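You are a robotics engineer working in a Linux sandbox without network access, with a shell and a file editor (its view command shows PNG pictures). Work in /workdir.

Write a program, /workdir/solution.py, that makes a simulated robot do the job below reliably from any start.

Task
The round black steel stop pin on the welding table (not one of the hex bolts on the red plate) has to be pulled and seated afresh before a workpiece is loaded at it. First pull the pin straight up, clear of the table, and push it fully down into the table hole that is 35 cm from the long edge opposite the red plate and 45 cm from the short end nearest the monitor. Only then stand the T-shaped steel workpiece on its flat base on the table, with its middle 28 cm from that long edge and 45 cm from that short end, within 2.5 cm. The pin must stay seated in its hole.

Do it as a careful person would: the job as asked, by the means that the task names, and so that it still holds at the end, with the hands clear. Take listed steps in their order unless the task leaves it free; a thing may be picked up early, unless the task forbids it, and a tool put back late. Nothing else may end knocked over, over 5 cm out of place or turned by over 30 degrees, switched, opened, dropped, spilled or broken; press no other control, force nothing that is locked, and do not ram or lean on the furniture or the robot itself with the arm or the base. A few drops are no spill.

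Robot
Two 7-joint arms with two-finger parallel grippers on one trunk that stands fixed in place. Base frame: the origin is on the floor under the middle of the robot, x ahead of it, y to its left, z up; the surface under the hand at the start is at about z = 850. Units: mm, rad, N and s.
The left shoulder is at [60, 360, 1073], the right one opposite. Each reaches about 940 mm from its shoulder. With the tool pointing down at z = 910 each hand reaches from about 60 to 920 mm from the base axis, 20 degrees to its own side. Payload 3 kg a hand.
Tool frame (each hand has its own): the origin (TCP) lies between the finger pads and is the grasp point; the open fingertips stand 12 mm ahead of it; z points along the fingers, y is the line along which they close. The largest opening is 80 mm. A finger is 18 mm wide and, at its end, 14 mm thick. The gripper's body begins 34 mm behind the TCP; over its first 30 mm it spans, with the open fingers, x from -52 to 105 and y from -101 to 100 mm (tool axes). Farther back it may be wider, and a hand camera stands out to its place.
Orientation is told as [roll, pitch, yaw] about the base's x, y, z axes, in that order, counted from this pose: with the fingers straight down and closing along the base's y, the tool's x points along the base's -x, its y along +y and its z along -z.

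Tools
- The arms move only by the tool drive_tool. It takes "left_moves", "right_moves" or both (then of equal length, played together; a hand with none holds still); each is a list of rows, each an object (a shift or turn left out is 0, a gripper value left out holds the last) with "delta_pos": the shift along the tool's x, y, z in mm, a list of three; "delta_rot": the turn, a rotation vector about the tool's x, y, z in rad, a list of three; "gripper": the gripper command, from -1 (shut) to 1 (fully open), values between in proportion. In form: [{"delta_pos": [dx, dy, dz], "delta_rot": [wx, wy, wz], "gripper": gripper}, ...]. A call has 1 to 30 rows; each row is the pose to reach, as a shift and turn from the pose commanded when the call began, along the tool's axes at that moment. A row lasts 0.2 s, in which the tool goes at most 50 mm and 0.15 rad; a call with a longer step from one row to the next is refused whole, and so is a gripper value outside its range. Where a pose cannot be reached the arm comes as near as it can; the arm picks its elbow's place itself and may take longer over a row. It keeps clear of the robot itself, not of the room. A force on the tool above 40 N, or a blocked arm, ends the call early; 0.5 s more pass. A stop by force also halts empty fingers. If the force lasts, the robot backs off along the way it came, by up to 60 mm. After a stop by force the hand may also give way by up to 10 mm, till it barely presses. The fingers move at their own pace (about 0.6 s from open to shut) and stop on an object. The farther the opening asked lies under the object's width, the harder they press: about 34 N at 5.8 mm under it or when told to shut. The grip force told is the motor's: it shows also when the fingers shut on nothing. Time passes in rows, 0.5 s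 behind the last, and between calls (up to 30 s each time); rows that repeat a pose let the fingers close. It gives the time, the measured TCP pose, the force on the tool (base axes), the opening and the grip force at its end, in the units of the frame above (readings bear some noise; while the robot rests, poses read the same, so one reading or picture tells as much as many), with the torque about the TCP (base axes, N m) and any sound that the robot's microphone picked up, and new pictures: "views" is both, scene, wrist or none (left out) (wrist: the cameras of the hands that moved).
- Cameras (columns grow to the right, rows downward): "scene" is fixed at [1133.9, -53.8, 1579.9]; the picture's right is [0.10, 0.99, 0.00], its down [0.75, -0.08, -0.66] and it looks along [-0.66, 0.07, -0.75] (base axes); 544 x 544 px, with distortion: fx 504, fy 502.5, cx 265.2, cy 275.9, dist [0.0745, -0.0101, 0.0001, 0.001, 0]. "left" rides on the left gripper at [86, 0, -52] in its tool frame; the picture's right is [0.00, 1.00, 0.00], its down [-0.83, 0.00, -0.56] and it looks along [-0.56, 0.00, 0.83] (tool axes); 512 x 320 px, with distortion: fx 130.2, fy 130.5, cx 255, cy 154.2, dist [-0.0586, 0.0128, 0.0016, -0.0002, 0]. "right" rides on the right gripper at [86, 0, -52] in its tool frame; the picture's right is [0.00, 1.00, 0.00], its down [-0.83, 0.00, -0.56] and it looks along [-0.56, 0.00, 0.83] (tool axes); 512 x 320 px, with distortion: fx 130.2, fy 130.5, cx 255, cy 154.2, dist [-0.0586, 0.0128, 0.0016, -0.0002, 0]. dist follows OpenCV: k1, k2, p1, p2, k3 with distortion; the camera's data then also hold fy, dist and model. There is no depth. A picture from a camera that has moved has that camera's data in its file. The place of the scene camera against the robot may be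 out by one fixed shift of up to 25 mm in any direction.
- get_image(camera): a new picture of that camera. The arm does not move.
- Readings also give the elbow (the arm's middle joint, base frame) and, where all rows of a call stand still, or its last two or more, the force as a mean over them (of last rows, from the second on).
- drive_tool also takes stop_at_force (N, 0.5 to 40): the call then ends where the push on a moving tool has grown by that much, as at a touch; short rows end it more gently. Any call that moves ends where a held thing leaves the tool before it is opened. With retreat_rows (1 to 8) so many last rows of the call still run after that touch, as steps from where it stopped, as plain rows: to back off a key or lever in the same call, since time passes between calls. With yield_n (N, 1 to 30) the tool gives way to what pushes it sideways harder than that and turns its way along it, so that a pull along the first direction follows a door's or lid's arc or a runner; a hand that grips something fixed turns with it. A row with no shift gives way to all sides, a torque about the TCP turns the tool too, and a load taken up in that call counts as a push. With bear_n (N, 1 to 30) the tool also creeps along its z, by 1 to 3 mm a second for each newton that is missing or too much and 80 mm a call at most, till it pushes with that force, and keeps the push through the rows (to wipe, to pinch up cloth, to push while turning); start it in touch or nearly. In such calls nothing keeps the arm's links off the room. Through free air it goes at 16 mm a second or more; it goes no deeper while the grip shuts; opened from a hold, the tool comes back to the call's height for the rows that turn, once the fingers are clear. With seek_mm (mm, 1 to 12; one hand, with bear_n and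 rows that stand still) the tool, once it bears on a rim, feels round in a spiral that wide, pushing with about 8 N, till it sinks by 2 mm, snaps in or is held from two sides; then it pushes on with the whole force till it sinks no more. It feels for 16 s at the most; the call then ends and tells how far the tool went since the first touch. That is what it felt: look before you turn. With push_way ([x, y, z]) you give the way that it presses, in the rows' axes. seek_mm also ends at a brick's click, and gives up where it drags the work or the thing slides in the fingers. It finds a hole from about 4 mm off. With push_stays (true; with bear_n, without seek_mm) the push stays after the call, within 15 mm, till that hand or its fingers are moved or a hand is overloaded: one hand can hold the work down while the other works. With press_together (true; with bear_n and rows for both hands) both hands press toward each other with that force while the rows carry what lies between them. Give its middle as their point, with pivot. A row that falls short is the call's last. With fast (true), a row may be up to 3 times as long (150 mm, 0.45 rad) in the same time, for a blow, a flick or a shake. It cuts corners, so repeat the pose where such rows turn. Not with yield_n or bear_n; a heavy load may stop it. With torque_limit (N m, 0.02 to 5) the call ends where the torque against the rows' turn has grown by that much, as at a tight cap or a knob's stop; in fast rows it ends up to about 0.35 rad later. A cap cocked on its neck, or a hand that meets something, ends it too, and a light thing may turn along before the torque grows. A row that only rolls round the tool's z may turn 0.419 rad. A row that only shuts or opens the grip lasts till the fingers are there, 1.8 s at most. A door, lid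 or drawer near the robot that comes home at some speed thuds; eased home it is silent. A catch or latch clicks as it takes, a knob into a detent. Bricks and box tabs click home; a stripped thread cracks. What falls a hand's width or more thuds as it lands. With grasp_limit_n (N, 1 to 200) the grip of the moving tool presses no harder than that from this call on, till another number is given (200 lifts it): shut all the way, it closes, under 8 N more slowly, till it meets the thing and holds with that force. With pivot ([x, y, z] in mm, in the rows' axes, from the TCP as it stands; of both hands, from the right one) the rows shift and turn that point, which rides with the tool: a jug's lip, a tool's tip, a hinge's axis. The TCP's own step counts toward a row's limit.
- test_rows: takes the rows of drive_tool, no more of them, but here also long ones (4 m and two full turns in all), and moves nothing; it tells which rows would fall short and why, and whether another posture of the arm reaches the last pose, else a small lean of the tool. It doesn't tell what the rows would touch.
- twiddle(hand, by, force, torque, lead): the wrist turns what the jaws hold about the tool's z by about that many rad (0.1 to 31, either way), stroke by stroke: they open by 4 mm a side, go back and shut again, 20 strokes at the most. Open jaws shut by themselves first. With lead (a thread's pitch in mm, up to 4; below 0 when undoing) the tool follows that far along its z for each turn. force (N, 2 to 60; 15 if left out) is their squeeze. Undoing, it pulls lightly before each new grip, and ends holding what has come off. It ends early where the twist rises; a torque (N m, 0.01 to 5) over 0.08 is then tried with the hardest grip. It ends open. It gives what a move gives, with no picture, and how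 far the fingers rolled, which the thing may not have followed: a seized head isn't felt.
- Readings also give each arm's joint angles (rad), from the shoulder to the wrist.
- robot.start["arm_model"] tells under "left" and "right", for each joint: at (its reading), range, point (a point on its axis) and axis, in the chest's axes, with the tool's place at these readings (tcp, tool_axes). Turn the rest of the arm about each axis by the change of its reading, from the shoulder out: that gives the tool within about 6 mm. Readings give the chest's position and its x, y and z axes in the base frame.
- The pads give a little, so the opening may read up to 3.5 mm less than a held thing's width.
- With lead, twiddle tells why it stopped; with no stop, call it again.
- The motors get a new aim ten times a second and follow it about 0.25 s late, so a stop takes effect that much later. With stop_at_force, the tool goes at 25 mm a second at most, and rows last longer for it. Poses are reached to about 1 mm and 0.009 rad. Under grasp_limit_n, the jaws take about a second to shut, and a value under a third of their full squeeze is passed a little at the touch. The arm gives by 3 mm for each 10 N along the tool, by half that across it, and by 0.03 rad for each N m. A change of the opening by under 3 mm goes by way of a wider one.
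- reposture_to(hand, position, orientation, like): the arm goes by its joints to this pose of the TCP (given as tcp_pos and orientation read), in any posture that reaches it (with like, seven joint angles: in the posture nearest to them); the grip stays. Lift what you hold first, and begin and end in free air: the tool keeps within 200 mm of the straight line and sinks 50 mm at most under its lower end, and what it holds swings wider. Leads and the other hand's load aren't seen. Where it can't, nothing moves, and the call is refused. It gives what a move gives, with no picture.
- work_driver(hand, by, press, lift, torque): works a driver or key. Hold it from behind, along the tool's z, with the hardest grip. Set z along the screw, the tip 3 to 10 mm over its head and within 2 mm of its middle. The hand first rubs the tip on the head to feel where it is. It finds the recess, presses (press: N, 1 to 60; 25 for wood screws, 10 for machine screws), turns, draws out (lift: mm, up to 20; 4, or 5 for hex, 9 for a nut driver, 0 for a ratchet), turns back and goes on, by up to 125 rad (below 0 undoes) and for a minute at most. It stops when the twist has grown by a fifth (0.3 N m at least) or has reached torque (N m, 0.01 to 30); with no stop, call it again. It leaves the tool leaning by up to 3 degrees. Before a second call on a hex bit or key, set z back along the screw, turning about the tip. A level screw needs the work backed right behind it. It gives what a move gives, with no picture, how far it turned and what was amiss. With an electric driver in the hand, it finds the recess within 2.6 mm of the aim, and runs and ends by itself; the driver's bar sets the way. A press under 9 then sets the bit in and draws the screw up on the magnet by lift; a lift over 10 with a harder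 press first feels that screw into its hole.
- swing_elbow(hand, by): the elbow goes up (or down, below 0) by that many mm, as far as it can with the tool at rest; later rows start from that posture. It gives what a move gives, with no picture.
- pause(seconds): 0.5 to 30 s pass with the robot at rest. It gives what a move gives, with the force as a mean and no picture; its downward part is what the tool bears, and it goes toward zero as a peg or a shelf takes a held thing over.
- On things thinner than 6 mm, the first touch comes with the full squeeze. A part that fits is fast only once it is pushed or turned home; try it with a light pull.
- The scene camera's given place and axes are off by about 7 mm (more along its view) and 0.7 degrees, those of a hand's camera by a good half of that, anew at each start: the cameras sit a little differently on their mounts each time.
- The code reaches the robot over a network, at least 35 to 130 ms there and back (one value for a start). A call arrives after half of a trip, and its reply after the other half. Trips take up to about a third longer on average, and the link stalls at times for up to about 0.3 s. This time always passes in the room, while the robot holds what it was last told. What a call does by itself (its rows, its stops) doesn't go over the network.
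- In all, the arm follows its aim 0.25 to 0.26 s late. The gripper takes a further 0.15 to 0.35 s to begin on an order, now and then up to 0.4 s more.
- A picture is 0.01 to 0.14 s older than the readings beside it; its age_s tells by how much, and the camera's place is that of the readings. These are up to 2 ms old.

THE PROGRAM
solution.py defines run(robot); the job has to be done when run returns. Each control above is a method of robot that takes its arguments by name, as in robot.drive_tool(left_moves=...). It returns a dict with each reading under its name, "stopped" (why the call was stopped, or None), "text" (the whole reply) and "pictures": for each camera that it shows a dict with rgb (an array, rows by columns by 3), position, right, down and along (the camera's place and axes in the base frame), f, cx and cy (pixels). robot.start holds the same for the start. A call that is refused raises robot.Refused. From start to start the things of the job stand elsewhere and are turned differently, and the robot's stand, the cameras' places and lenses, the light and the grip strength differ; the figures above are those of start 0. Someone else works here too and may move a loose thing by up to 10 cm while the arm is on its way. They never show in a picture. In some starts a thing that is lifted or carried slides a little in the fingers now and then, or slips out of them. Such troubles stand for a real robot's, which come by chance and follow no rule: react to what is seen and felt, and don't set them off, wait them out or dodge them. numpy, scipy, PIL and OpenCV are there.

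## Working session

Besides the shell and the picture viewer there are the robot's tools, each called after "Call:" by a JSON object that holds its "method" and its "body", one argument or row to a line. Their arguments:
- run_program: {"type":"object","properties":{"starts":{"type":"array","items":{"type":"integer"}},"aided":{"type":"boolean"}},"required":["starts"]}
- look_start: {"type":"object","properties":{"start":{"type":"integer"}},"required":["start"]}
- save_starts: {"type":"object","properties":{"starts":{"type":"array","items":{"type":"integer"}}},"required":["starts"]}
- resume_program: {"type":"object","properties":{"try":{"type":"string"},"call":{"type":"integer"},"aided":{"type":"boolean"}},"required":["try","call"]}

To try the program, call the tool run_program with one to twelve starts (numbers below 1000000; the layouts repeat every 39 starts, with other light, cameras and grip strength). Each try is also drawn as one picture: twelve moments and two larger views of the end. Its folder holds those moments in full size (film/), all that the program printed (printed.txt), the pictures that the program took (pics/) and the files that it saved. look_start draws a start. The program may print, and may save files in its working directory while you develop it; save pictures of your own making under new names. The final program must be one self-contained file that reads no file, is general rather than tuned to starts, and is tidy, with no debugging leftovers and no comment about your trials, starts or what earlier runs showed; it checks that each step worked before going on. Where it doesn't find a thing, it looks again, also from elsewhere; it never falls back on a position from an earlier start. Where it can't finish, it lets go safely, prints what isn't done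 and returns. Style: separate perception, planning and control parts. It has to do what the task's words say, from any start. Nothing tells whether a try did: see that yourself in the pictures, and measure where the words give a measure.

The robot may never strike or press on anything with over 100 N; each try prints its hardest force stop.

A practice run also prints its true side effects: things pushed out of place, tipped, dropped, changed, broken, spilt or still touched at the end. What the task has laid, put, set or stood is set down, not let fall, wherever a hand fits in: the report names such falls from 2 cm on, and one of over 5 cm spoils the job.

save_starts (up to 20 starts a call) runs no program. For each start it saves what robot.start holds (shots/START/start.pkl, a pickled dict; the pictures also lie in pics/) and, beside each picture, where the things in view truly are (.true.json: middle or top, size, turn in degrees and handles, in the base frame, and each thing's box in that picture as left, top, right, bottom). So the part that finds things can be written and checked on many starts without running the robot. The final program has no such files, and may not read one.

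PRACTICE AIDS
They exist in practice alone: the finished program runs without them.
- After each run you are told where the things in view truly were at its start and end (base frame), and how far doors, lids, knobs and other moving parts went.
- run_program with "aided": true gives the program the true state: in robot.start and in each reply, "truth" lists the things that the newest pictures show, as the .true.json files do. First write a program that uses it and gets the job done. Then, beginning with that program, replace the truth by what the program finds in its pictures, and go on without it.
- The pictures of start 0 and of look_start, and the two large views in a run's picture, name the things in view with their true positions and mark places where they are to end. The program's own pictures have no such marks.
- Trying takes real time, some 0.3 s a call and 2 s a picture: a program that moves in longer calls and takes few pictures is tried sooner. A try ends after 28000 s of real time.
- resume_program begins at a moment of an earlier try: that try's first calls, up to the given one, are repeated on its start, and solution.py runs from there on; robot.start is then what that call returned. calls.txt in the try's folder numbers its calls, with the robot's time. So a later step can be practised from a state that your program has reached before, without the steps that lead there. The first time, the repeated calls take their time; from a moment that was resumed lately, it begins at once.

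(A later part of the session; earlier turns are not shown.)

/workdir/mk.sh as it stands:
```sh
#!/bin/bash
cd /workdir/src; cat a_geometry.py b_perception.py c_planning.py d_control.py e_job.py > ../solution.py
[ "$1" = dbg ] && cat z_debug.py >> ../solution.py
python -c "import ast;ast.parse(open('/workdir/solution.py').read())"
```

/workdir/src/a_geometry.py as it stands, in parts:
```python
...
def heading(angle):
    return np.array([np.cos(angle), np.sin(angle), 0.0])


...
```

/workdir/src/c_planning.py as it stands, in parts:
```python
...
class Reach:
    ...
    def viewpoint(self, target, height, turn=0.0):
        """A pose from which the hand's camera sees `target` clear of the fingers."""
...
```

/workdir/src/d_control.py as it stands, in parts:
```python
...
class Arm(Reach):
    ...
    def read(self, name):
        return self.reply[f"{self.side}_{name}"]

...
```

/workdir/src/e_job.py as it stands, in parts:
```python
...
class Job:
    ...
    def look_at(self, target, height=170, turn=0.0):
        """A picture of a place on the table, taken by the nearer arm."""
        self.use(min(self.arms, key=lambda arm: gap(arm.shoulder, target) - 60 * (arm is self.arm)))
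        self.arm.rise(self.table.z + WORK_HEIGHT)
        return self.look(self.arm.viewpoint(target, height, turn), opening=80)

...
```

```bash
cd /workdir && cat src/c_planning.py && cat src/d_control.py
```

```text
# ======================================================================== planning

HOOK_TILT = np.radians(15)
CARRY_HEIGHT = 18

PinPlan = namedtuple("PinPlan", "arm R height opening side lift")
TeePlan = namedtuple("TeePlan", "arm grasp lifted opening roll offset firm")


class Reach:
    """Where an arm can put its tool."""

    HAND, WRIST_OFFSET, SPAN = 207, 88, 719.4

    def __init__(self, start, side):
        model = start["arm_model"][side]
        self.shoulder = np.array(start["chest position"]) + model["point"][1]
        self.mid_yaw = np.sign(model["axis"][6][2]) * np.mean(model["range"][6])
        self.free_yaw = np.ptp(model["range"][6]) / 2 - 0.4

    def azimuth(self, point):
        return bearing(point - self.shoulder)

    def split(self, pose):
        """The pose's yaw (on the branch that the wrist can turn to) and its tilt vector."""
        fingers = pose.R[:, 2]
        axis = np.cross(-UP, fingers)
        sine = np.linalg.norm(axis)
        tilt = axis * np.arctan2(sine, -fingers[2]) / max(sine, 1e-9)
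        middle = self.azimuth(pose.p) + self.mid_yaw
        return middle + wrap(bearing(-(rot(-tilt) @ pose.R)[:, 0]) - middle), tilt

    def slack(self, point, fingers):
        """How much farther the arm could stretch; takes arrays of poses too."""
        wrist = point - self.HAND * fingers - self.shoulder
        along = np.sum(wrist * fingers, axis=-1)
        across = np.sqrt(np.maximum(np.sum(wrist * wrist, axis=-1) - along ** 2, 0))
        return self.SPAN - np.hypot(across - self.WRIST_OFFSET, along)

    def reaches(self, pose, margin=6):
        turn = self.split(pose)[0] - self.azimuth(pose.p) - self.mid_yaw
        return self.slack(pose.p, pose.R[:, 2]) >= margin and abs(turn) < self.free_yaw

    def between(self, start, end, step):
        """Poses from `start` (left out) to `end`, at most `step` apart."""
        (yaw0, tilt0), (yaw1, tilt1) = self.split(start), self.split(end)
        turn = abs(yaw1 - yaw0) + np.linalg.norm(tilt1 - tilt0)
        count = np.ceil(max(1, np.linalg.norm(end.p - start.p) / step,
                            turn / min(0.14, 0.03 + step / 220)))
        return [Pose(start.p + k * (end.p - start.p),
                     rot(tilt0 + k * (tilt1 - tilt0)) @ attitude(yaw0 + k * (yaw1 - yaw0)))
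                for k in np.arange(1, count + 1) / count]

    def viewpoint(self, target, height, turn=0.0):
        """A pose from which the hand's camera sees `target` clear of the fingers."""
        azimuth = self.azimuth(target)
        yaw = azimuth + turn
        for lean, retreat in product((0, 0.25), range(0, 160, 10)):
            pose = Pose(target + height * UP - 0.25 * height * heading(yaw) - retreat * heading(azimuth),
                        attitude(yaw, lean))
            if self.reaches(pose, 20):
                return pose
        return Pose(self.shoulder * [1, 1, 0] + 720 * heading(azimuth) + (target[2] + 260) * UP,
                    attitude(azimuth, 0.25))


def tee_points(tee):
    """Points along the edges of the workpiece."""
    half, plate = TEE_LENGTH / 2, TEE_PLATE / 2
    section = [(y, TEE_PLATE) for y in (-TEE_WIDTH / 2, -10, 10, TEE_WIDTH / 2)]
    section += list(product((-plate, plate), np.linspace(12, TEE_HEIGHT, 7)))
    local = [(x, y, z) for x in np.linspace(-half, half, 15) for y, z in section]
    return tee.centre + np.array(local) @ tee_axes(tee)


def pin_points(foot):
    """Points on the head of a seated pin."""
    return np.array([foot + HEAD_RADIUS * heading(angle) + height * UP
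                     for angle in np.arange(16) * np.pi / 8 for height in (12, 24, HEAD_HEIGHT)])


def clearance(pose, opening, points):
    """The least distance between the hand and any of the points."""
    local = ((points - pose.p) @ pose.R)[:, None]
    boxes = hand_boxes(opening)
    outside = np.maximum(np.maximum(boxes[:, 0] - local, local - boxes[:, 1]), 0)
    return np.sqrt((outside ** 2).sum(-1).min())


def lowest(pose, opening):
    """The height of the hand's lowest corner."""
    return pose.p[2] + (box_corners(hand_boxes(opening)) @ pose.R[2]).min()


def footprint_gap(tee, point):
    """The distance in the ground plan from the workpiece's base to a point."""
    local = np.abs((point - tee.centre) @ tee_axes(tee)[:2].T)
    return np.linalg.norm(np.maximum(local - [TEE_LENGTH / 2, TEE_WIDTH / 2], 0), axis=-1)


def pin_pose(R, tip_offset, tip, tilt=0.0):
    """The tool's pose that puts the held pin's tip at `tip`, tilted toward a finger."""
    turn = rot(np.cross(UP, R[:, 1]) * tilt)
    return Pose(tip - turn @ tip_offset, turn @ R)


def plan_pin(arms, source, hole, tee):
    """How to hold the pin so that both holes are in reach and the hand misses the workpiece."""
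    if min(footprint_gap(tee, source), footprint_gap(tee, hole)) < HEAD_RADIUS + 3:
        return None
    obstacle = tee_points(tee)
    crossed = footprint_gap(tee, np.linspace(source, hole, 40)).min() < HEAD_RADIUS + 3
    lift = SHANK_LENGTH + CARRY_HEIGHT + (TEE_HEIGHT if crossed else 0)
    options = sorted(product(arms, range(-180, 181, 15), range(0, 22, 3), (20, 25), (1, -1)),
                     key=lambda option: option[2] + abs(option[1]) / 30)
    best, least = None, np.inf
    for arm, turn, lean, height, side in options:
        cost = lean + abs(turn) / 30 + (height - 20) / 2 + gap(source, arm.shoulder) / 200
        if cost >= least:
            continue
        R = attitude(arm.azimuth(hole) + np.radians(turn), np.radians(lean if abs(turn) <= 90 else -lean))
        ends = [Pose(foot + height * UP, R) for foot in (source, hole)]
        hooked = pin_pose(R, -(height + SHANK_LENGTH) * UP, hole - 2 * UP, side * HOOK_TILT)
        if not all(arm.reaches(pose, 10) for pose in (*ends, hooked, *(raised(end, 80) for end in ends))):
            continue
        room = min(clearance(pose, 44, obstacle) for pose in (*ends, hooked))
        cost += 2 * max(0, 15 - room)
        if room >= 4 and cost < least:
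            best, least = PinPlan(arm, R, height, 44, side, lift), cost
    return best


def plan_tee(arms, tee, pin):
    """A grasp on the web, as upright and as central as the reach and the pin allow."""
    web, obstacle, own = heading(tee.yaw), pin_points(pin), tee_points(tee)
    grid = np.array(list(product(np.radians(np.arange(0, 43, 3)), np.radians(np.arange(-24, 25, 8)),
                                 range(-70, 71, 10), (32, 36, 40), (0, 10, 20))))
    roll, pitch, offset, height, short = grid.T
    depth = FINGERTIP + (TEE_HEIGHT - height) * np.cos(roll) - (short + TEE_PLATE / 2) * np.sin(roll)
    awkward = (np.degrees(roll) + np.degrees(abs(pitch)) / 2 + abs(offset) * 0.3 + offset ** 2 / 100
               + short / 2 + (30 - depth) * 0.7)
    best, least = None, np.inf
    for arm in arms:
        outward = np.cross(UP, web)
        outward *= np.sign(outward @ (tee.centre - arm.shoulder))
        roll_axis = np.cross(outward, UP)
        tilts = rot(np.outer(roll, roll_axis)) @ rot(np.outer(pitch, outward))
        points = tee.centre + np.outer(offset, web) + np.outer(height, UP) - np.outer(short, outward)
        slack = arm.slack(points, -tilts[:, :, 2])
        costs = awkward - np.minimum(slack, 60) / 30
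        usable = np.flatnonzero((slack >= 5) & (depth >= 12))
        for i in usable[np.argsort(costs[usable])]:
            if costs[i] >= least:
                break
            for yaw, opening in product((tee.yaw, tee.yaw + np.pi), (44, 28, 60)):
                grasp = Pose(points[i], tilts[i] @ attitude(yaw))
                if lowest(grasp, opening) < tee.centre[2] + 2:
                    continue
                room = min(clearance(grasp, opening, own), clearance(grasp, opening, obstacle))
                cost = costs[i] + abs(wrap(yaw - arm.azimuth(grasp.p))) + 1.5 * max(0, 12 - room)
                if room < 4 or cost >= least:
                    continue
                lifted = Pose(grasp.p + (CARRY_HEIGHT + 12 * np.sin(roll[i])) * UP
                              - 20 * np.sin(roll[i]) * outward, grasp.R)
                if not all(arm.reaches(pose, 3) for pose in (grasp, lifted, backed(grasp, 60))):
                    continue
                firm = abs(offset[i]) <= 30 and depth[i] >= 17
                best, least = TeePlan(arm, grasp, lifted, opening, roll[i] * roll_axis, offset[i], firm), cost
    return best


def carry_pose(plan, tee, place):
    """The tool's pose that holds the workpiece over `place`, as level as the reach allows."""
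    turn = rot(UP * wrap(place.yaw - tee.yaw, np.pi))
    point = place.centre + turn @ (plan.offset * heading(tee.yaw))
    point[2] = plan.lifted.p[2]
    for undone in np.linspace(1, 0, 7):
        pose = Pose(point, turn @ rot(-undone * plan.roll) @ plan.grasp.R)
        if plan.arm.reaches(pose):
            return pose, undone == 1
    return None, False


def plan_carry(plan, tee, place, pin, table):
    """Tool poses that take the workpiece to `place`, low over the table and round the pin."""
    end, level = carry_pose(plan, tee, place)
    if not level:
        return None
    (u0, v0), (u1, _), (pin_u, pin_v) = (table.coords(point) for point in (tee.centre, place.centre, pin))
    routes = [[]]
    for side, room in product(sorted((1, -1), key=lambda side: -side * (v0 - pin_v)), (135, 115)):
        v = pin_v + side * max(side * (v0 - pin_v), room)
        routes += [[(u, v), (u1, v)] for u in (u0, min(u0, pin_u + 70))]
    needed = min(HEAD_RADIUS + 15, footprint_gap(tee, pin) - 2)
    for route in routes:
        stops = [tee] + [Tee(table.point(u, v), place.yaw) for u, v in route] + [place]
        swept = [Tee(a.centre + k * (b.centre - a.centre), a.yaw + k * wrap(b.yaw - a.yaw, np.pi))
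                 for a, b in zip(stops, stops[1:]) for k in np.linspace(0, 1, 25)]
        poses = [carry_pose(plan, tee, stop)[0] for stop in stops[1:-1]] + [end]
        if all(poses) and min(footprint_gap(stop, pin) for stop in swept) >= needed:
            return poses
    return None


def staging_places(arms, tee, table, keep_clear):
    """Free places in easy reach where the workpiece can stand for a while, the nearest first."""
    u, v = table.coords(tee.centre)
    shifts = sorted(product(range(-200, 101, 25), range(-200, 201, 25)), key=lambda shift: np.hypot(*shift))
    for du, dv in shifts:
        place = Tee(table.point(u + du, v + dv), bearing(table.v_axis))
        inside = 150 < u + du < 650 and 120 < v + dv < 850
        if inside and footprint_gap(place, keep_clear).min() > 75 and any(
                arm.reaches(Pose(place.centre + 60 * UP, attitude(arm.azimuth(place.centre))), 25)
                for arm in arms):
            yield place


# ======================================================================== control

class Arm(Reach):
    """One arm, moved to poses in the base frame."""

    def __init__(self, robot, side):
        super().__init__(robot.start, side)
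        self.robot, self.side, self.reply = robot, side, robot.start
        self.aim = self.pose

    def read(self, name):
        return self.reply[f"{self.side}_{name}"]

    @property
    def pose(self):
        turn = Rotation.from_euler("xyz", self.read("orientation")).as_matrix()
        return Pose(np.array(self.read("tcp_pos")), turn @ TOOL_DOWN)

    @property
    def opening(self):
        return self.read("gripper_width")

    @property
    def force(self):
        return np.array(self.reply.get(f"{self.side}_mean force", self.read("wrist_force")))

    def move(self, *targets, step=45, hold=0, opening=None, views=None, **options):
        """Go through the targets and rest for `hold` rows; False if that was cut short."""
        path = [self.aim]
        for target in targets:
            path += self.between(path[-1], target, step)
        path = path[1:] + path[-1:] * hold
        while path:
            part, path, start = path[:30], path[30:], self.aim
            rows = [{"delta_pos": ((pose.p - start.p) @ start.R).tolist(),
                     "delta_rot": rotvec(start.R.T @ pose.R).tolist()} for pose in part]
            if opening is not None:
                rows[0]["gripper"] = opening / 40 - 1
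            if views and not path:
                options["views"] = views
            self.reply = self.robot.drive_tool(**{f"{self.side}_moves": rows}, **options)
            gave_way = "bear_n" in options or "yield_n" in options
            self.aim = self.pose if self.reply["stopped"] or gave_way else part[-1]
            if self.reply["stopped"]:
                return False
        return True

    def travel(self, *targets, **options):
        """A move through free air; an aim that has drifted from the tool's place is set right."""
        arrived = self.move(*targets, **options)
        turn = np.linalg.norm(rotvec(self.aim.R.T @ self.pose.R))
        if np.linalg.norm(self.pose.p - self.aim.p) > 1.2 or turn > 0.012:
            self.aim = self.pose
        return arrived

    def settle(self, target, **options):
        """Travel to a pose, and correct what is left over."""
        self.travel(target, **options)
        for _ in range(2):
            if np.linalg.norm(self.aim.p - target.p) > 0.5:
                self.travel(target, step=10, hold=1)

    def feel(self, target, force, step=1.0, **options):
        """Creep toward a pose; True if something was touched on the way."""
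        return not self.move(target, step=step, stop_at_force=force, **options)

    def grip(self, opening):
        self.move(hold=3, opening=opening)

    def rise(self, z):
        """Go straight up to a height, drawing in where the reach ends."""
        if self.pose.p[2] >= z - 2:
            return
        target = raised(self.aim, z - self.aim.p[2])
        while self.slack(target.p, target.R[:, 2]) < 4:
            target = Pose(target.p - 5 * heading(self.azimuth(target.p)), target.R)
        self.travel(target, step=25)

    def holds(self, thickness):
        return abs(self.opening - thickness) < 4


def feel_pin_top(arm, foot, R, force):
    """Press on the pin's head with shut fingers; gives the tool's height at the touch, if any."""
    over = Pose(foot + (HEAD_HEIGHT + FINGERTIP) * UP, R)
    arm.settle(raised(over, SHANK_LENGTH + 6), opening=0, hold=2, step=25)
    touched = arm.feel(raised(over, 9), 4, step=2.5) or arm.feel(raised(over, -8), force, step=0.8)
    height = arm.pose.p[2]
    arm.travel(raised(over, SHANK_LENGTH + 6), step=15)
    return height if touched else None


class HeldPin:
    """The moves of an arm with the pin in its fingers."""

    def __init__(self, plan, foot):
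        self.arm, self.R, self.side = plan.arm, plan.R, plan.side
        self.toward = plan.side * plan.R[:, 1]
        self.sideways = np.cross(UP, plan.R[:, 1])
        offset = foot - SHANK_LENGTH * UP - self.arm.pose.p
        self.offset = offset - (offset @ self.toward) * self.toward  # the fingers centre the pin

    def at(self, tip, tilt=0.0):
        return pin_pose(self.R, self.offset, tip, self.side * tilt)

    @property
    def tip(self):
        pose = self.arm.pose
        return pose.p + pose.R @ self.R.T @ self.offset

    @property
    def held(self):
        return self.arm.holds(2 * HEAD_RADIUS)

    def hook(self, hole):
        """Slide the tilted tip along the table till its low edge drops into the hole."""
        arm, start = self.arm, hole - 4 * self.toward
        arm.travel(self.at(self.tip + 6 * UP), step=5)
        arm.settle(self.at(start + 6 * UP, HOOK_TILT), step=10)
        arm.move(hold=3)
        self.unloaded = arm.force
        arm.feel(self.at(start - 4 * UP, HOOK_TILT), 3, step=1)
        way = unit(0.8 * self.toward - UP) @ arm.aim.R
        arm.move(hold=15, bear_n=7, yield_n=1, push_way=way.tolist())
        return self.held and self.tip[2] < hole[2] - 0.5

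    def straighten(self):
        """Swing the hooked pin upright, keeping it lightly against the hole's far rim."""
        tip = self.tip - UP
        for share in (0.75, 0.5, 0.33, 0.16, 0, 0):
            wanted = 5 * UP - 4 * share * self.toward
            tip = tip + np.clip(0.3 * (self.arm.force - self.unloaded - wanted), -2.5, 2.5)
            self.arm.move(self.at(tip, share * HOOK_TILT), hold=2)

    def enter(self, hole):
        """Bring the tip into the hole's mouth."""
        if not self.arm.feel(self.at(hole - 6 * UP), 3, step=1):
            return self.held
        if self.tip[2] < hole[2] - 2:
            return self.held
        self.offset = self.offset - (self.tip[2] - hole[2]) * UP  # the touch shows the tip's height
        for shift in (0, 3, -3, 6, -6):
            if not self.held:
                break
            if self.hook(hole + shift * self.sideways):
                self.straighten()
                if self.tip[2] < hole[2] - 3:
                    return self.held
        return False

    def push_home(self, hole):
        """Push the pin down; where it sticks early, ease it and push again a little to each side."""
        arm, bottom = self.arm, hole[2] - SHANK_LENGTH
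        arm.feel(raised(arm.aim, bottom - 5 - self.tip[2]), 12, yield_n=2)
        centre = self.tip
        for way in (self.toward, -self.toward, self.sideways, -self.sideways):
            if self.tip[2] < bottom + 1.5 or not self.held:
                break
            eased = np.r_[centre[:2], self.tip[2] + 3] + 0.8 * way
            arm.move(self.at(eased), step=2)
            arm.feel(self.at(np.r_[eased[:2], bottom - 5]), 12)


def release(arm, opening, z):
    arm.grip(opening)
    arm.rise(z)
```

```bash
cd /workdir && cat src/e_job.py && cat src/z_debug.py && cat dev/data.py && cat dev/summ.py && cat dev/t_pin.py && ls runs
```

```text
# ======================================================================== the job

TEE_SURE, TEE_LIKELY = 0.62, 0.4  # fits of the workpiece's edges
PIN_SURE = 0.2                    # contrast of the pin's head
WORK_HEIGHT = 130                 # over the table, the hand passes above everything of the job


class Job:
    def __init__(self, robot):
        self.robot = robot
        self.arms = [Arm(robot, side) for side in ("left", "right")]
        self.lattice = Lattice({arm.side: np.zeros(6) for arm in self.arms})
        self.arm = self.frame = self.work = None
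        self.pin_index = None  # the grid index of the hole that the pin is in
        self.tee = None        # where the workpiece was last seen
        self.left_to_do = ["seat the pin in its hole", "stand the workpiece in its place"]

    @property
    def table(self):
        return self.lattice.table(*self.frame)

    @property
    def pin(self):
        return self.lattice.point(self.pin_index)

    @property
    def hole(self):
        return self.table.point(*PIN_GOAL)

    def run(self):
        self.survey()
        self.find_pin()
        self.reseat_pin()
        self.left_to_do.pop(0)
        self.place_tee()
        self.left_to_do.pop(0)

    # ------------------------------------------------------------ looking

    def view(self, arm, calibrate=True):
        view = View(arm.reply["pictures"][arm.side], arm.pose, arm.opening, self.lattice.mounts[arm.side])
        if calibrate:
            self.lattice.add(view)
        return view

    def look(self, pose=None, calibrate=True, **options):
        self.arm.travel(*([pose] if pose else []), hold=3, views="wrist", **options)
        return self.view(self.arm, calibrate)

    def use(self, arm):
        """Work with this arm from now on, with the other one drawn back."""
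        self.arm = arm
        for other in self.arms:
            rest = Pose(other.shoulder + [360, np.sign(other.shoulder[1]) * 40, 110], attitude(0))
            if other is not arm and gap(other.pose.p, self.work) < 700 and gap(other.pose.p, rest.p) > 20:
                other.rise(TABLE_HEIGHT + WORK_HEIGHT)
                other.travel(rest)

    def look_at(self, target, height=170, turn=0.0):
        """A picture of a place on the table, taken by the nearer arm."""
        self.use(min(self.arms, key=lambda arm: gap(arm.shoulder, target) - 60 * (arm is self.arm)))
        self.arm.rise(self.table.z + WORK_HEIGHT)
        return self.look(self.arm.viewpoint(target, height, turn), opening=80)

    def within_reach(self, points):
        return np.min([gap(points, arm.shoulder) for arm in self.arms], axis=0) < 930

    def scan_places(self):
        """Places from which the part of the table in reach can be searched, the nearest first."""
        places = self.table.point(*np.array(list(product((250, 500), (200, 450, 700, 950)))).T)
        return sorted(places[self.within_reach(places)], key=lambda place: gap(place, self.hole))

    def survey(self):
        """Look round from high up till the table's edges, the red plate and the monitor are found."""
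        scene = self.robot.start["pictures"]["scene"]
        place, along = np.array(scene["position"]), np.array(scene["along"])
        self.work = place + along * (TABLE_HEIGHT - place[2]) / along[2]
        for arm in self.arms:
            self.view(arm)
        for arm in sorted(self.arms, key=lambda arm: gap(arm.shoulder, self.work)):
            self.use(arm)
            azimuth = arm.azimuth(self.work)
            post = arm.shoulder + 430 * heading(azimuth) + 200 * UP
            for turn, lean in ((0, 0), (0, 1.1), (0.8, 1.1), (0.8, 0.2), (-0.8, 0.2), (-0.8, 1.1)):
                self.look(Pose(post, attitude(azimuth + turn, lean)), opening=80)
                self.frame = find_frame(self.lattice)
                if self.frame:
                    self.work = self.hole
                    return
        raise Unfinished("the table's edges, its red plate and the monitor were not all found")

    def find_pin(self):
        """Find the hole that the pin stands in, and confirm it from close by."""
        first, tried = len(self.lattice.views) * (self.pin_index is not None), []
        for place in [self.hole] + self.scan_places():
            self.look_at(place, 220, -0.8)
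            feet = self.table.holes()
            feet = feet[self.within_reach(feet)]
            evidence = pin_evidence(self.lattice, self.lattice.views[first:], feet)
            for i in np.argsort(-evidence)[:2]:
                index = self.lattice.index(feet[i]).round()
                if evidence[i] < 0.08 or tried.count(tuple(index)) == 2:
                    continue
                view = self.look_at(feet[i], 160, 0.0 if tuple(index) in tried else 0.8)
                tried.append(tuple(index))
                if pin_evidence(self.lattice, [view], self.lattice.point(index)[None])[0] > PIN_SURE * 0.75:
                    self.pin_index = index
                    return
        raise Unfinished("the pin was not found")

    def find_tee(self):
        """Find the workpiece: where it was last seen or is glimpsed, else by searching the table."""
        if self.tee is None:
            score, glimpse = max((find_tee(view, self.hole, 350) for view in self.lattice.views[-2:]),
                                 key=lambda found: found[0])
            self.tee = glimpse if score > TEE_LIKELY else Tee(self.hole, 0)
        for place in [self.tee.centre] + self.scan_places():
            for turn in (0, 0.8, -0.8):
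                score, tee = find_tee(self.look_at(place, 170, turn), place, 200)
                if score > TEE_SURE and gap(tee.centre, place) < 90:
                    self.tee = tee
                    return tee
                if score < TEE_LIKELY:
                    break
                place = tee.centre
        raise Unfinished("the workpiece was not found standing on the table")

    # ------------------------------------------------------------ the pin

    def plan_pin(self):
        """A way to move the pin; a workpiece that hinders it is first stood aside."""
        for _ in range(4):
            plan = plan_pin(self.arms, self.pin, self.hole, self.find_tee())
            if plan:
                return plan
            holes = np.array([self.pin, self.hole])
            if footprint_gap(self.tee, holes).min() > 150:
                break
            self.move_tee(None, holes)
        raise Unfinished("the pin and its hole are not both free and in reach")

    def approach_pin(self, plan):
        """Look at both holes from the same height and side, which shows the way between them best."""
        self.use(plan.arm)
        plan.arm.rise(self.table.z + WORK_HEIGHT)
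        for foot in (self.hole, self.pin):
            self.look(Pose(foot + 110 * UP, plan.R), opening=80)

    def grasp_pin(self, plan, proud):
        """Grip the head of the pin, which stands `proud` above its seat."""
        arm, grasp = plan.arm, Pose(self.pin + (plan.height + proud) * UP, plan.R)
        arm.settle(raised(grasp, 40), opening=plan.opening, hold=3)
        if not arm.feel(grasp, 6, step=3):
            arm.grip(0)
            if arm.holds(2 * HEAD_RADIUS):
                return HeldPin(plan, self.pin + proud * UP)
        release(arm, plan.opening, self.table.z + WORK_HEIGHT)
        return None

    def carry_pin(self, plan, pin, hole):
        """Pull the held pin straight up and put it into another hole; False if it did not go in."""
        arm, clear = plan.arm, (plan.lift - SHANK_LENGTH) * UP
        arm.feel(raised(arm.aim, hole[2] + clear[2] - pin.tip[2]), 25, step=5)
        self.look(calibrate=False)
        if not pin.held or pin.tip[2] < hole[2] + 5:
            return False
        arm.settle(pin.at(hole + clear), step=20)
        self.look(calibrate=False)
        return pin.held and pin.enter(hole)

    def reseat_pin(self):
        plan = self.plan_pin()
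        self.approach_pin(plan)
        seat = feel_pin_top(plan.arm, self.pin, plan.R, 4)
        if seat is None:
            raise Unfinished("no pin was felt where it was seen")
        self.lattice.height = seat - FINGERTIP - HEAD_HEIGHT
        self.lattice.adjust()
        goal_index, proud, pulled = self.lattice.index(self.hole).round(), 0.0, False
        for _ in range(6):
            pin = self.grasp_pin(plan, proud)
            if pin and not pulled and self.carry_pin(plan, pin, self.hole):
                self.pin_index, pulled = goal_index, True
            if not pin or not pulled:
                raise Unfinished("pin trouble")
            pin.push_home(self.pin)
            release(plan.arm, plan.opening, self.table.z + 80)
            top = feel_pin_top(plan.arm, self.pin, plan.R, 12)
            proud = top - seat
            if proud < 1.5:
                return
        raise Unfinished("the pin could not be pushed home")

    # ------------------------------------------------------------ the workpiece

    def hover_over_tee(self):
        """Bring a hand over the web, till the workpiece is seen where the grasp expects it."""
        for _ in range(6):
            plan = plan_tee(self.arms, self.tee, self.pin)
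            if plan is None:
                raise Unfinished("the workpiece is out of reach")
            hover = backed(plan.grasp, 60)
            if plan.arm is not self.arm or gap(self.arm.pose.p, hover.p) > 25:
                self.use(plan.arm)
                plan.arm.rise(self.table.z + WORK_HEIGHT)
                if gap(plan.arm.pose.p, hover.p) > 150:
                    self.look(plan.arm.viewpoint(self.tee.centre, 170), opening=80)
            score, tee = find_tee(self.look(hover, opening=plan.opening, step=30), self.tee.centre, 60)
            if score < TEE_SURE:
                self.find_tee()
                continue
            expected, self.tee = self.tee, tee
            along, across, _ = abs(tee_axes(tee) @ (tee.centre - expected.centre))
            if along < 6 and across < 3 and abs(wrap(tee.yaw - expected.yaw, np.pi)) < 0.04:
                self.tee = expected
                return plan
        return None

    def move_tee(self, goal, keep_clear):
        """Carry the workpiece to `goal`, or, without one or without a firm grasp, to a free place."""
        plan = self.hover_over_tee()
        if plan is None:
            return
        arm, table, tee = plan.arm, self.table, self.tee
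        places = list(staging_places(self.arms, tee, table, keep_clear))
        routes = ((place, plan_carry(plan, tee, place, self.pin, table))
                  for place in [goal] * bool(goal and plan.firm) + places)
        place, route = next((found for found in routes if found[1]), (None, None))
        if route is None:
            raise Unfinished("there is no way to carry the workpiece past the pin")
        arm.settle(backed(plan.grasp, 60))
        if arm.feel(plan.grasp, 6, step=4):
            arm.travel(backed(plan.grasp, 60), step=15)
            return
        self.look(calibrate=False)
        arm.grip(0)
        if arm.holds(TEE_PLATE):
            arm.move(plan.lifted, step=5)
        if arm.holds(TEE_PLATE):
            arm.move(*route, step=15)
        if arm.holds(TEE_PLATE):
            arm.feel(raised(arm.aim, -45), 9)
        self.tee = Tee(np.r_[arm.pose.p[:2], table.z], tee.yaw)
        release(arm, 36, table.z + WORK_HEIGHT)

    def place_tee(self):
        for _ in range(8):
            goal = Tee(self.table.point(*TEE_GOAL), bearing(self.table.v_axis))
            if gap(self.find_tee().centre, goal.centre) < TEE_TOLERANCE / 2:
                return
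            self.move_tee(goal, self.pin[None])
        raise Unfinished("the workpiece could not be brought to its place")

    def let_go(self):
        """Set down whatever is held and take the hands clear."""
        for arm in self.arms:
            if arm.holds(2 * HEAD_RADIUS) or arm.holds(TEE_PLATE):
                arm.feel(raised(arm.aim, TABLE_HEIGHT + FINGERTIP - arm.pose.p[2]), 9)
                arm.grip(44)
            arm.rise(TABLE_HEIGHT + WORK_HEIGHT)


def run(robot):
    job = Job(robot)
    try:
        job.run()
    except (Unfinished, robot.Refused) as trouble:
        job.let_go()
        print(f"Stopped: {trouble}. Not done: {'; '.join(job.left_to_do)}.")
    else:
        print("The pin is seated in its hole and the workpiece stands at it.")

# ---- debugging shim
import pickle as _pk, inspect as _ins
_LOG=open('dbg.txt','w')
def say(*a): _LOG.write(' '.join(map(str,a))+'\n');_LOG.flush()
class _Proxy:
    def __init__(s,robot): s._r=robot;s.start=robot.start;s.Refused=robot.Refused;s.log=[('both','start',robot.start)];s.n=0
    def __getattr__(s,k):
        f=getattr(s._r,k)
        def call(*a,**kw):
            r=f(*a,**kw);s.n+=1
            tag='/'.join(x.function+':'+str(x.lineno) if i==0 else x.function for i,x in enumerate([x for x in _ins.stack(0)[1:6] if x.function not in('move','<genexpr>','<lambda>')][:3][::-1]))
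            h='right' if 'right_moves' in kw or kw.get('hand')=='right' or kw.get('camera')=='right' else 'left'
            tr=' '.join(f"{x['name'][-3:]}{[int(v) for v in x['centre']]},{x['yaw']},{x['tilt']}" for x in r.get('truth',[]) if 'steel' in x['name'])
            if h+'_tcp_pos' in r:
                say(s.n,h[0],tag,r['time_s'],r[h+'_tcp_pos'],r[h+'_orientation'],'F',[round(v,1) for v in r.get(h+'_mean force',r[h+'_wrist_force'])],'w',r[h+'_gripper_width'],r[h+'_finger_force'],'|',tr,'|',(r['stopped'] or '')[:110])
            if r.get('pictures'): s.log.append((h,tag,r))
            return r
        return call
_run=run
def run(robot):
    p=_Proxy(robot)
    try: _run(p)
    except Exception:
        import traceback;say(traceback.format_exc());_print('EXCEPTION',traceback.format_exc()[-150:])
    finally: _pk.dump(p.log,open('log.pkl','wb'))
def _trace(name,fmt):
    f=globals()[name]
    def g(*a,**k):
        r=f(*a,**k);say('   #',name,fmt(r,*a));return r
    globals()[name]=g
_trace('find_tee',lambda r,*a:'%.2f %s %.1f'%(r[0],r[1].centre.round(1),np.degrees(r[1].yaw)))
_trace('pin_evidence',lambda r,l,v,f:'%s %s'%(np.sort(r)[::-1][:3].round(2),f[r.argmax()].round(1)))
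_trace('find_frame',lambda r,*a:r is not None)
_trace('feel_pin_top',lambda r,*a:r)
_trace('plan_tee',lambda p,*a:p and '%s roll %.0f off %d open %d firm %s'%(p.arm.side,np.degrees(np.linalg.norm(p.roll)),p.offset,p.opening,p.firm))
_print=print
def print(*a):
    say('   # RESULT',*a);_print(str(a[0])[:90] if 'Stopped' in str(a[0]) else 'ok')
import sys,glob,pickle,time,os
sys.path.insert(0,'/workdir/dev')
for f in('a_geometry','b_perception','c_planning'): exec(open(f'/workdir/src/{f}.py').read())
def logs(*pats):
    for pat in pats:
        for d in sorted(glob.glob(f'/workdir/runs/{pat}')):
            if os.path.exists(d+'/log.pkl'): yield d.split('/')[-1],pickle.load(open(d+'/log.pkl','rb'))
def truth_of(log):
    T={}
    for _,_,r in log[:4]:
        for t in r.get('truth',[]): T.setdefault(t['name'],t)
    return T
def true_table(T):
    a=-heading(np.radians(T['welding table']['yaw']));b=np.cross(a,UP)
    return Table(np.array([*T['welding table']['centre'][:2],850.])-500*a-750*b,a,b)
def mkview(side,r,mounts):
    R=Rotation.from_euler('xyz',r[side+'_orientation']).as_matrix()@TOOL_DOWN
    return View(r['pictures'][side],Pose(np.array(r[side+'_tcp_pos']),R),r[side+'_gripper_width'],mounts[side])
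import sys,glob,re,os
for d in sorted(glob.glob(f'/workdir/runs/{sys.argv[1]}*'),key=lambda d:int(d.split('start')[-1])):
    L=open(d+'/dbg.txt').read().split('\n');ev=[]
    n=lambda k:sum(k in l for l in L)
    tees=[l.split()[2] for l in L if '# find_tee' in l];pins=[l.split('[')[1].split()[0].strip(']') for l in L if '# pin_evidence' in l]
    tops=[l.split()[-1] for l in L if '# feel_pin_top' in l]
    for l in L:
        if 'passed its limit' in l: ev.append('40N@'+l.split()[0]+':'+l.split()[2].split('/')[-2])
        elif 'stopped in' in l and 'changed by as much' not in l: ev.append('STOP@'+l.split()[0]+':'+l.split('): ')[-1][:40])
    print(d.split('start')[-1],'fr',n('# find_frame'),'pin',','.join(pins),'hook',sum('/hook/feel' in l for l in L),'push',n('push_home'),'top',','.join(tops),'tee',','.join(t[1:] for t in tees),*ev)
from data import *
np.set_printoptions(precision=2,suppress=True,linewidth=200);rows=[]
for name,log in logs(*sys.argv[1:]):
    T=truth_of(log);tb=true_table(T);mounts={s:np.zeros(6) for s in('left','right')};L=Lattice(mounts);pin=np.array([*T['steel stop pin']['centre'][:2],850.]);out=[]
    for side,tag,r in [('left',0,log[0][2]),('right',0,log[0][2])]+log[1:7]: L.add(mkview(side,r,mounts))
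    f=L.point(L.index(pin).round())[None];row=[]
    for v in L.views[4:]:
        s=v.camera()[0]-f[0]
        out.append('%.2f/%.2f(%.0f°)'%(pin_contrast(v,f)[0],pin_evidence(L,[v],f)[0],np.degrees(np.arctan2(gap(s,0),s[2]))))
        p=v.project(pin+15*UP);c=cv2.getRectSubPix(v.rgb,(44,44),tuple(np.clip(p,0,600)))[:,:,::-1]
        row.append(cv2.resize(np.clip(c*1.8,0,255).astype(np.uint8),(110,110),interpolation=cv2.INTER_CUBIC))
    rows.append(np.hstack(row));print(name[4:],*out)
cv2.imwrite('/workdir/pics/s.png',np.hstack([np.vstack(rows[i:i+3]) for i in(0,3)]))
002_start1
004_start0
005_start1
005_start18
005_start19
005_start29
005_start3
005_start5
006_start18
007_start18
008_start18
009_start18
010_start18
011_start18
012_start16
012_start7
013_start42
013_start44
013_start48
013_start52
013_start54
013_start57
013_start58
013_start60
013_start61
013_start68
013_start72
013_start73
014_start107
014_start83
014_start97
015_start83
016_start107
016_start79
016_start81
016_start83
016_start85
016_start91
016_start94
016_start97
```

```bash
cd /workdir && cp -r src src_bak1 && python - <<'EOF'
import re
p='src/c_planning.py';s=open(p).read()
s=s.replace('''    def viewpoint(self, target, height, turn=0.0):
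        """A pose from which the hand's camera sees `target` clear of the fingers."""''','''    def viewpoint(self, target, height, ahead, turn=0.0):
        """A pose from which the hand's camera sees `target`, `ahead` of the fingers and clear of them."""''')
s=s.replace("0.25 * height * heading(yaw)","ahead * heading(yaw)")
open(p,'w').write(s)
p='src/e_job.py';s=open(p).read()
s=s.replace('''    def look_at(self, target, height=170, turn=0.0):''','''    def look_at(self, target, height, ahead, turn):''')
s=s.replace("self.arm.viewpoint(target, height, turn)","self.arm.viewpoint(target, height, ahead, turn)")
s=s.replace("product((250, 500), (200, 450, 700, 950))","product((200, 420), (200, 450, 700, 950))")
s=s.replace("self.look_at(place, 220, -0.8)","self.look_at(place, 220, 55, -0.8)")
s=s.replace("self.look_at(feet[i], 160, 0.0 if","self.look_at(feet[i], 160, 100, 0.0 if")
s=s.replace("self.look_at(place, 170, turn)","self.look_at(place, 170, 42, turn)")
s=s.replace("plan.arm.viewpoint(self.tee.centre, 170)","plan.arm.viewpoint(self.tee.centre, 170, 42)")
open(p,'w').write(s)
EOF
./mk.sh dbg
```

```text
(no output)
```

Call:
{"method": "run_program", "body": {
  "starts": [83,97,79,94,91,81],
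  "aided": true
}}

```text
start 83: the program ran to its end; ended at 164 s after 70 calls; force stops 1, the hardest at 40 N; side effects: none; picture: runs/017_start83/film.png
truly, at the start (base frame, mm): steel stop pin middle [200.0, -800.0, 855.0], turned 90.0 degrees; fifth row seventh column table hole top [0.0, -800.0, 824.0], turned 90.0 degrees; tacked steel tee middle [7.0, -1061.0, 875.0], turned 90.0 degrees; welding table middle [-300.0, -950.0, 425.0], turned 90.0 degrees
truly, at the end (base frame, mm): steel stop pin middle [0.0, -800.0, 855.0], turned 91.0 degrees; fifth row seventh column table hole top [0.0, -800.0, 824.0], turned 90.0 degrees; tacked steel tee middle [-4.0, -731.0, 875.0], turned 90.0 degrees; welding table middle [-300.0, -950.0, 425.0], turned 90.0 degrees
ok

start 97: the program ran to its end; ended at 155 s after 56 calls; force stops 0; side effects: none; picture: runs/017_start97/film.png
truly, at the start (base frame, mm): steel stop pin middle [750.0, 300.0, 855.0], turned 10.0 degrees; fifth row seventh column table hole top [750.0, 0.0, 824.0], turned 180.0 degrees; tacked steel tee middle [790.0, -8.0, 875.0], turned 180.0 degrees; welding table middle [900.0, -300.0, 425.0], turned 180.0 degrees
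truly, at the end (base frame, mm): steel stop pin middle [750.0, 0.0, 855.0], turned 12.0 degrees; fifth row seventh column table hole top [750.0, 0.0, 824.0], turned 180.0 degrees; tacked steel tee middle [680.0, 0.0, 875.0], turned -180.0 degrees; welding table middle [900.0, -300.0, 425.0], turned 180.0 degrees
ok

start 79: the program ran to its end; ended at 149 s after 56 calls; force stops 0; side effects: none; picture: runs/017_start79/film.png
truly, at the start (base frame, mm): steel stop pin middle [750.0, 200.0, 855.0], turned 180.0 degrees; fifth row seventh column table hole top [750.0, 0.0, 824.0], turned 180.0 degrees; tacked steel tee middle [841.0, -31.0, 875.0], turned 180.0 degrees; welding table middle [900.0, -300.0, 425.0], turned 180.0 degrees
truly, at the end (base frame, mm): steel stop pin middle [750.0, 0.0, 855.0], turned -180.0 degrees; fifth row seventh column table hole top [750.0, 0.0, 824.0], turned 180.0 degrees; tacked steel tee middle [679.0, -1.0, 875.0], turned -180.0 degrees; welding table middle [900.0, -300.0, 425.0], turned 180.0 degrees
truly, parts that move: pliers handle turns from 24 (shut) to 0 (open) degrees: -0 at the start, -0 to -0 on the way, -0 at the end
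ok

start 94: the program ran to its end; ended at 190 s after 71 calls; force stops 0; side effects: none; picture: runs/017_start94/film.png
truly, at the start (base frame, mm): steel stop pin middle [800.0, 250.0, 855.0], turned 180.0 degrees; fifth row seventh column table hole top [800.0, 50.0, 824.0], turned 180.0 degrees; tacked steel tee middle [929.0, -88.0, 875.0], turned 180.0 degrees; welding table middle [950.0, -250.0, 425.0], turned 180.0 degrees
truly, at the end (base frame, mm): steel stop pin middle [800.0, 50.0, 855.0], turned -180.0 degrees; fifth row seventh column table hole top [800.0, 50.0, 824.0], turned 180.0 degrees; tacked steel tee middle [729.0, 50.0, 875.0], turned -180.0 degrees; welding table middle [950.0, -250.0, 425.0], turned 180.0 degrees
ok

start 91: the program ran to its end; ended at 300 s after 100 calls; force stops 0; side effects: none; picture: runs/017_start91/film.png
truly, at the start (base frame, mm): steel stop pin middle [750.0, 250.0, 855.0], turned 180.0 degrees; fifth row seventh column table hole top [750.0, 50.0, 824.0], turned 180.0 degrees; tacked steel tee middle [936.0, -131.0, 875.0], turned 180.0 degrees; welding table middle [900.0, -250.0, 425.0], turned 180.0 degrees
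truly, at the end (base frame, mm): steel stop pin middle [750.0, 50.0, 855.0], turned -180.0 degrees; fifth row seventh column table hole top [750.0, 50.0, 824.0], turned 180.0 degrees; tacked steel tee middle [683.0, 48.0, 875.0], turned 180.0 degrees; welding table middle [900.0, -250.0, 425.0], turned 180.0 degrees
ok

start 81: the program ran to its end; ended at 170 s after 62 calls; force stops 0; side effects: none; picture: runs/017_start81/film.png
truly, at the start (base frame, mm): steel stop pin middle [750.0, 300.0, 855.0], turned 180.0 degrees; fifth row seventh column table hole top [750.0, 100.0, 824.0], turned 180.0 degrees; tacked steel tee middle [919.0, 48.0, 875.0], turned 180.0 degrees; welding table middle [900.0, -200.0, 425.0], turned 180.0 degrees
truly, at the end (base frame, mm): steel stop pin middle [750.0, 100.0, 855.0], turned 180.0 degrees; fifth row seventh column table hole top [750.0, 100.0, 824.0], turned 180.0 degrees; tacked steel tee middle [969.0, 135.0, 875.0], turned -179.0 degrees; welding table middle [900.0, -200.0, 425.0], turned 180.0 degrees; pliers handle middle [525.0, -589.0, 856.0], turned to -0.0 degrees (shut 24.0, open 0.0); welding pliers middle [541.0, -616.0, 857.0], turned -173.0 degrees
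truly, parts that move: pliers handle turns from 24 (shut) to 0 (open) degrees: -0 at the start, -0 to -0 on the way, -0 at the end
Stopped: the workpiece is out of reach. Not done: stand the workpiece in its place.
```

```bash
cd /workdir && python dev/summ.py 017; echo; sed -n '/place_tee\|move_tee\|hover\|plan_tee\|find_tee/p' runs/017_start83/dbg.txt | cut -c1-260 | tail -42; echo; tail -14 runs/017_start81/dbg.txt | cut -c1-240
```

```text
79 fr 2 pin 0.31,0.42 hook 1 push 1 top 898.1,898.3 tee .81,.67,.65,.66,.96,.92
81 fr 2 pin 0.34,0.21 hook 1 push 1 top 898.0,898.2 tee .50,.65,.69,.68,.75,.64,.59,.51,.61,.68,.77,.68
83 fr 2 pin 0.39,0.18 hook 1 push 1 top 898.3,898.1 tee .48,.73,.83,.82,.94,.90,.86,.87 40N@54:place_tee
91 fr 2 pin 0.51,0.42 hook 1 push 1 top 897.9,898.3 tee .44,.47,.46,.49,.45,.53,.49,.48,.47,.47,.43,.43,.51,.55,.61,.75,.80,.80,.79,.81,.80,.79,.83,.81,.95
94 fr 2 pin 0.49,0.21 hook 1 push 1 top 898.7,898.7 tee .61,.51,.80,.79,.80,.78,.83,.78,.94
97 fr 2 pin 0.36,0.21 hook 1 push 1 top 898.7,898.6 tee .87,.65,.82,.79,.82,.82,.93

   # find_tee 0.48 [ 123.7 -726.2  849.7] 81.5
   # find_tee 0.73 [    5.9 -1061.8   849.7] 0.5
   # find_tee 0.83 [    6.9 -1062.8   849.7] 0.0
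   # find_tee 0.82 [    6.9 -1061.8   849.7] 0.5
   # plan_tee right roll 0 off 0 open 44 firm True
47 r hover_over_tee:1081/look/travel 113.9 [2.3, -1063.7, 941.9] [-0.004, 0.005, -3.136] F [0.2, -0.0, 0.2] w 44.0 0.0 | pin[0, -800, 855],91.0,0 tee[7, -1061, 875],90.0,0 | 
   # find_tee 0.94 [    6.9 -1061.8   849.7] 0.0
48 r move_tee:1104/settle/travel 115.5 [7.1, -1060.9, 942.2] [0.004, -0.005, -3.136] F [0.0, 0.0, 0.7] w 44.0 0.0 | pin[0, -800, 855],91.0,0 tee[7, -1061, 875],90.0,0 | 
49 r place_tee:1124/move_tee/feel 119.0 [6.7, -1062.0, 882.2] [0.004, -0.005, -3.136] F [0.7, 0.0, -0.1] w 44.0 0.1 | pin[0, -800, 855],91.0,0 tee[7, -1061, 875],90.0,0 | 
50 r move_tee:1108/look/travel 120.2 [6.5, -1062.0, 882.4] [0.004, -0.005, -3.136] F [0.1, 0.1, -0.2] w 44.0 0.0 | pin[0, -800, 855],91.0,0 tee[7, -1061, 875],90.0,0 | 
51 r place_tee:1124/move_tee/grip 122.0 [6.4, -1061.8, 882.2] [0.0, -0.005, -3.138] F [0.1, 0.4, 0.1] w 6.0 36.8 | pin[0, -800, 855],91.0,0 tee[7, -1062, 875],90.0,0 | 
52 r run:908/place_tee/move_tee 123.3 [6.4, -1062.8, 903.4] [0.005, -0.005, -3.137] F [-0.2, 0.1, 0.4] w 7.5 0.1 | pin[0, -800, 855],91.0,0 tee[7, -1063, 875],90.0,0 | 
53 r run:908/place_tee/move_tee 129.9 [-132.5, -774.0, 900.4] [0.003, -0.005, -3.14] F [1.2, -0.5, -1.2] w 5.8 37.5 | pin[0, -800, 855],91.0,0 tee[-129, -774, 875],90.0,0 | 
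54 r run:908/place_tee/move_tee 131.8 [-99.9, -731.1, 900.4] [0.002, -0.004, -3.138] F [-1.1, -0.3, -7.2] w 6.0 36.5 | pin[0, -800, 855],91.0,0 tee[-96, -731, 875],90.0,0 | stopped in row 7 (right hand): the force on the tool passed its limit at 40 N (the read
55 r place_tee:1124/move_tee/feel 133.3 [-100.0, -731.0, 900.3] [0.002, -0.004, -3.138] F [0.1, 0.0, -5.8] w 6.0 36.9 | pin[0, -800, 855],91.0,0 tee[-96, -731, 875],90.0,0 | stopped in row 5 (right hand): the force on the tool changed by as much as was asked; 
56 r move_tee:1117/release/grip 134.8 [-100.0, -731.0, 900.3] [0.002, -0.004, -3.14] F [0.0, 0.1, -0.7] w 36.1 0.1 | pin[0, -800, 855],91.0,0 tee[-96, -731, 875],90.0,0 | 
   # find_tee 0.90 [ -93.5 -733.5  849.8] 0.0
   # plan_tee right roll 0 off 0 open 44 firm True
59 r hover_over_tee:1081/look/travel 144.0 [-95.8, -732.0, 940.2] [0.002, 0.002, -3.142] F [0.0, -0.4, -0.0] w 44.0 0.0 | pin[0, -800, 855],91.0,0 tee[-96, -731, 875],90.0,0 | 
   # find_tee 0.86 [ -96.  -732.5  849.8] 0.0
60 r move_tee:1104/settle/travel 145.6 [-93.2, -734.2, 942.9] [0.002, 0.002, -3.14] F [1.0, -0.4, -0.3] w 44.0 0.0 | pin[0, -800, 855],91.0,0 tee[-96, -731, 875],90.0,0 | 
61 r move_tee:1104/settle/travel 146.6 [-93.2, -734.0, 941.7] [0.0, -0.007, -3.14] F [-0.8, -0.8, 0.8] w 44.0 0.1 | pin[0, -800, 855],91.0,0 tee[-96, -731, 875],90.0,0 | 
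62 r place_tee:1124/move_tee/feel 150.1 [-91.3, -733.9, 881.2] [0.0, -0.007, -3.14] F [0.1, 0.3, -0.2] w 44.0 0.0 | pin[0, -800, 855],91.0,0 tee[-96, -731, 875],90.0,0 | 
63 r move_tee:1108/look/travel 151.3 [-91.5, -733.5, 881.6] [0.0, -0.007, -3.14] F [-0.0, 0.1, -0.3] w 44.0 0.0 | pin[0, -800, 855],91.0,0 tee[-96, -731, 875],90.0,0 | 
64 r place_tee:1124/move_tee/grip 152.9 [-91.5, -733.5, 881.4] [0.0, -0.007, -3.141] F [0.1, 0.3, 0.9] w 6.1 36.6 | pin[0, -800, 855],91.0,0 tee[-96, -734, 875],90.0,0 | 
65 r run:908/place_tee/move_tee 154.3 [-95.1, -733.4, 900.3] [0.0, 0.002, 3.14] F [0.2, -0.2, -4.4] w 5.9 37.0 | pin[0, -800, 855],91.0,0 tee[-98, -733, 875],90.0,0 | 
66 r run:908/place_tee/move_tee 156.4 [0.6, -730.8, 900.3] [0.002, 0.002, -3.142] F [-0.3, 0.4, -2.4] w 5.8 37.1 | pin[0, -800, 855],91.0,0 tee[-3, -731, 875],90.0,0 | 
67 r place_tee:1124/move_tee/feel 157.6 [0.3, -730.7, 900.4] [0.0, 0.003, -3.142] F [-0.4, 0.2, -6.7] w 5.8 36.8 | pin[0, -800, 855],91.0,0 tee[-3, -731, 875],90.0,0 | stopped in row 3 (right hand): the force on the tool changed by as much as was asked; the co
68 r move_tee:1117/release/grip 159.1 [-0.1, -731.1, 900.5] [0.0, 0.003, 3.142] F [0.0, 0.1, -0.9] w 36.0 0.1 | pin[0, -800, 855],91.0,0 tee[-4, -731, 875],90.0,0 | 
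   # find_tee 0.87 [  -3.7 -732.2  849.8] 0.0

   # find_tee 0.68 [948.1 134.7 851.1] 90.5
   # plan_tee left roll 36 off 10 open 60 firm False
55 l hover_over_tee:1081/look/travel 153.2 [903.4, 151.6, 939.8] [0.63, -0.115, -1.647] F [0.2, -0.0, -0.1] w 60.1 0.1 | pin[750, 100, 855],180.0,0 tee[948, 135, 875],180.0,0 | 
   # find_tee 0.77 [947.1 134.7 851.1] 90.0
56 l move_tee:1104/settle/travel 154.8 [903.5, 152.8, 939.6] [0.637, -0.11, -1.648] F [-1.0, -0.4, 0.5] w 60.1 0.1 | pin[750, 100, 855],180.0,0 tee[948, 135, 875],180.0,0 | 
57 l place_tee:1124/move_tee/feel 158.6 [938.7, 145.8, 891.5] [0.635, -0.11, -1.647] F [-0.2, -0.7, -0.4] w 60.1 0.0 | pin[750, 100, 855],180.0,0 tee[948, 135, 875],180.0,0 | 
58 l move_tee:1108/look/travel 159.8 [938.7, 145.8, 891.6] [0.637, -0.108, -1.648] F [-0.1, -0.1, -0.0] w 60.1 0.0 | pin[750, 100, 855],180.0,0 tee[948, 135, 875],180.0,0 | 
59 l place_tee:1124/move_tee/grip 161.9 [937.6, 145.4, 899.0] [0.634, -0.114, -1.644] F [-2.1, 0.4, 6.3] w 13.3 34.7 | pin[750, 100, 855],180.0,0 tee[944, 134, 877],180.0,7 | 
60 l move_tee:1117/release/grip 164.4 [937.8, 145.1, 902.8] [0.634, -0.117, -1.641] F [1.5, 0.1, 0.4] w 35.9 0.5 | pin[750, 100, 855],180.0,0 tee[963, 135, 880],-179.0,17 | 
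61 l release:871/rise/travel 165.8 [937.8, 145.6, 979.7] [0.639, -0.11, -1.649] F [0.0, -0.1, -0.4] w 35.8 0.1 | pin[750, 100, 855],180.0,0 tee[969, 135, 875],-179.0,0 | 
62 l look_at:936/look/travel 170.0 [800.6, 179.0, 1021.7] [-0.005, -0.002, -0.238] F [-0.2, 0.0, -0.1] w 80.0 0.0 | pin[750, 100, 855],180.0,0 tee[969, 135, 875],-179.0,0 | 
   # find_tee 0.68 [967.6 135.4 851. ] 91.0
   # plan_tee None
   # RESULT Stopped: the workpiece is out of reach. Not done: stand the workpiece in its place.
```

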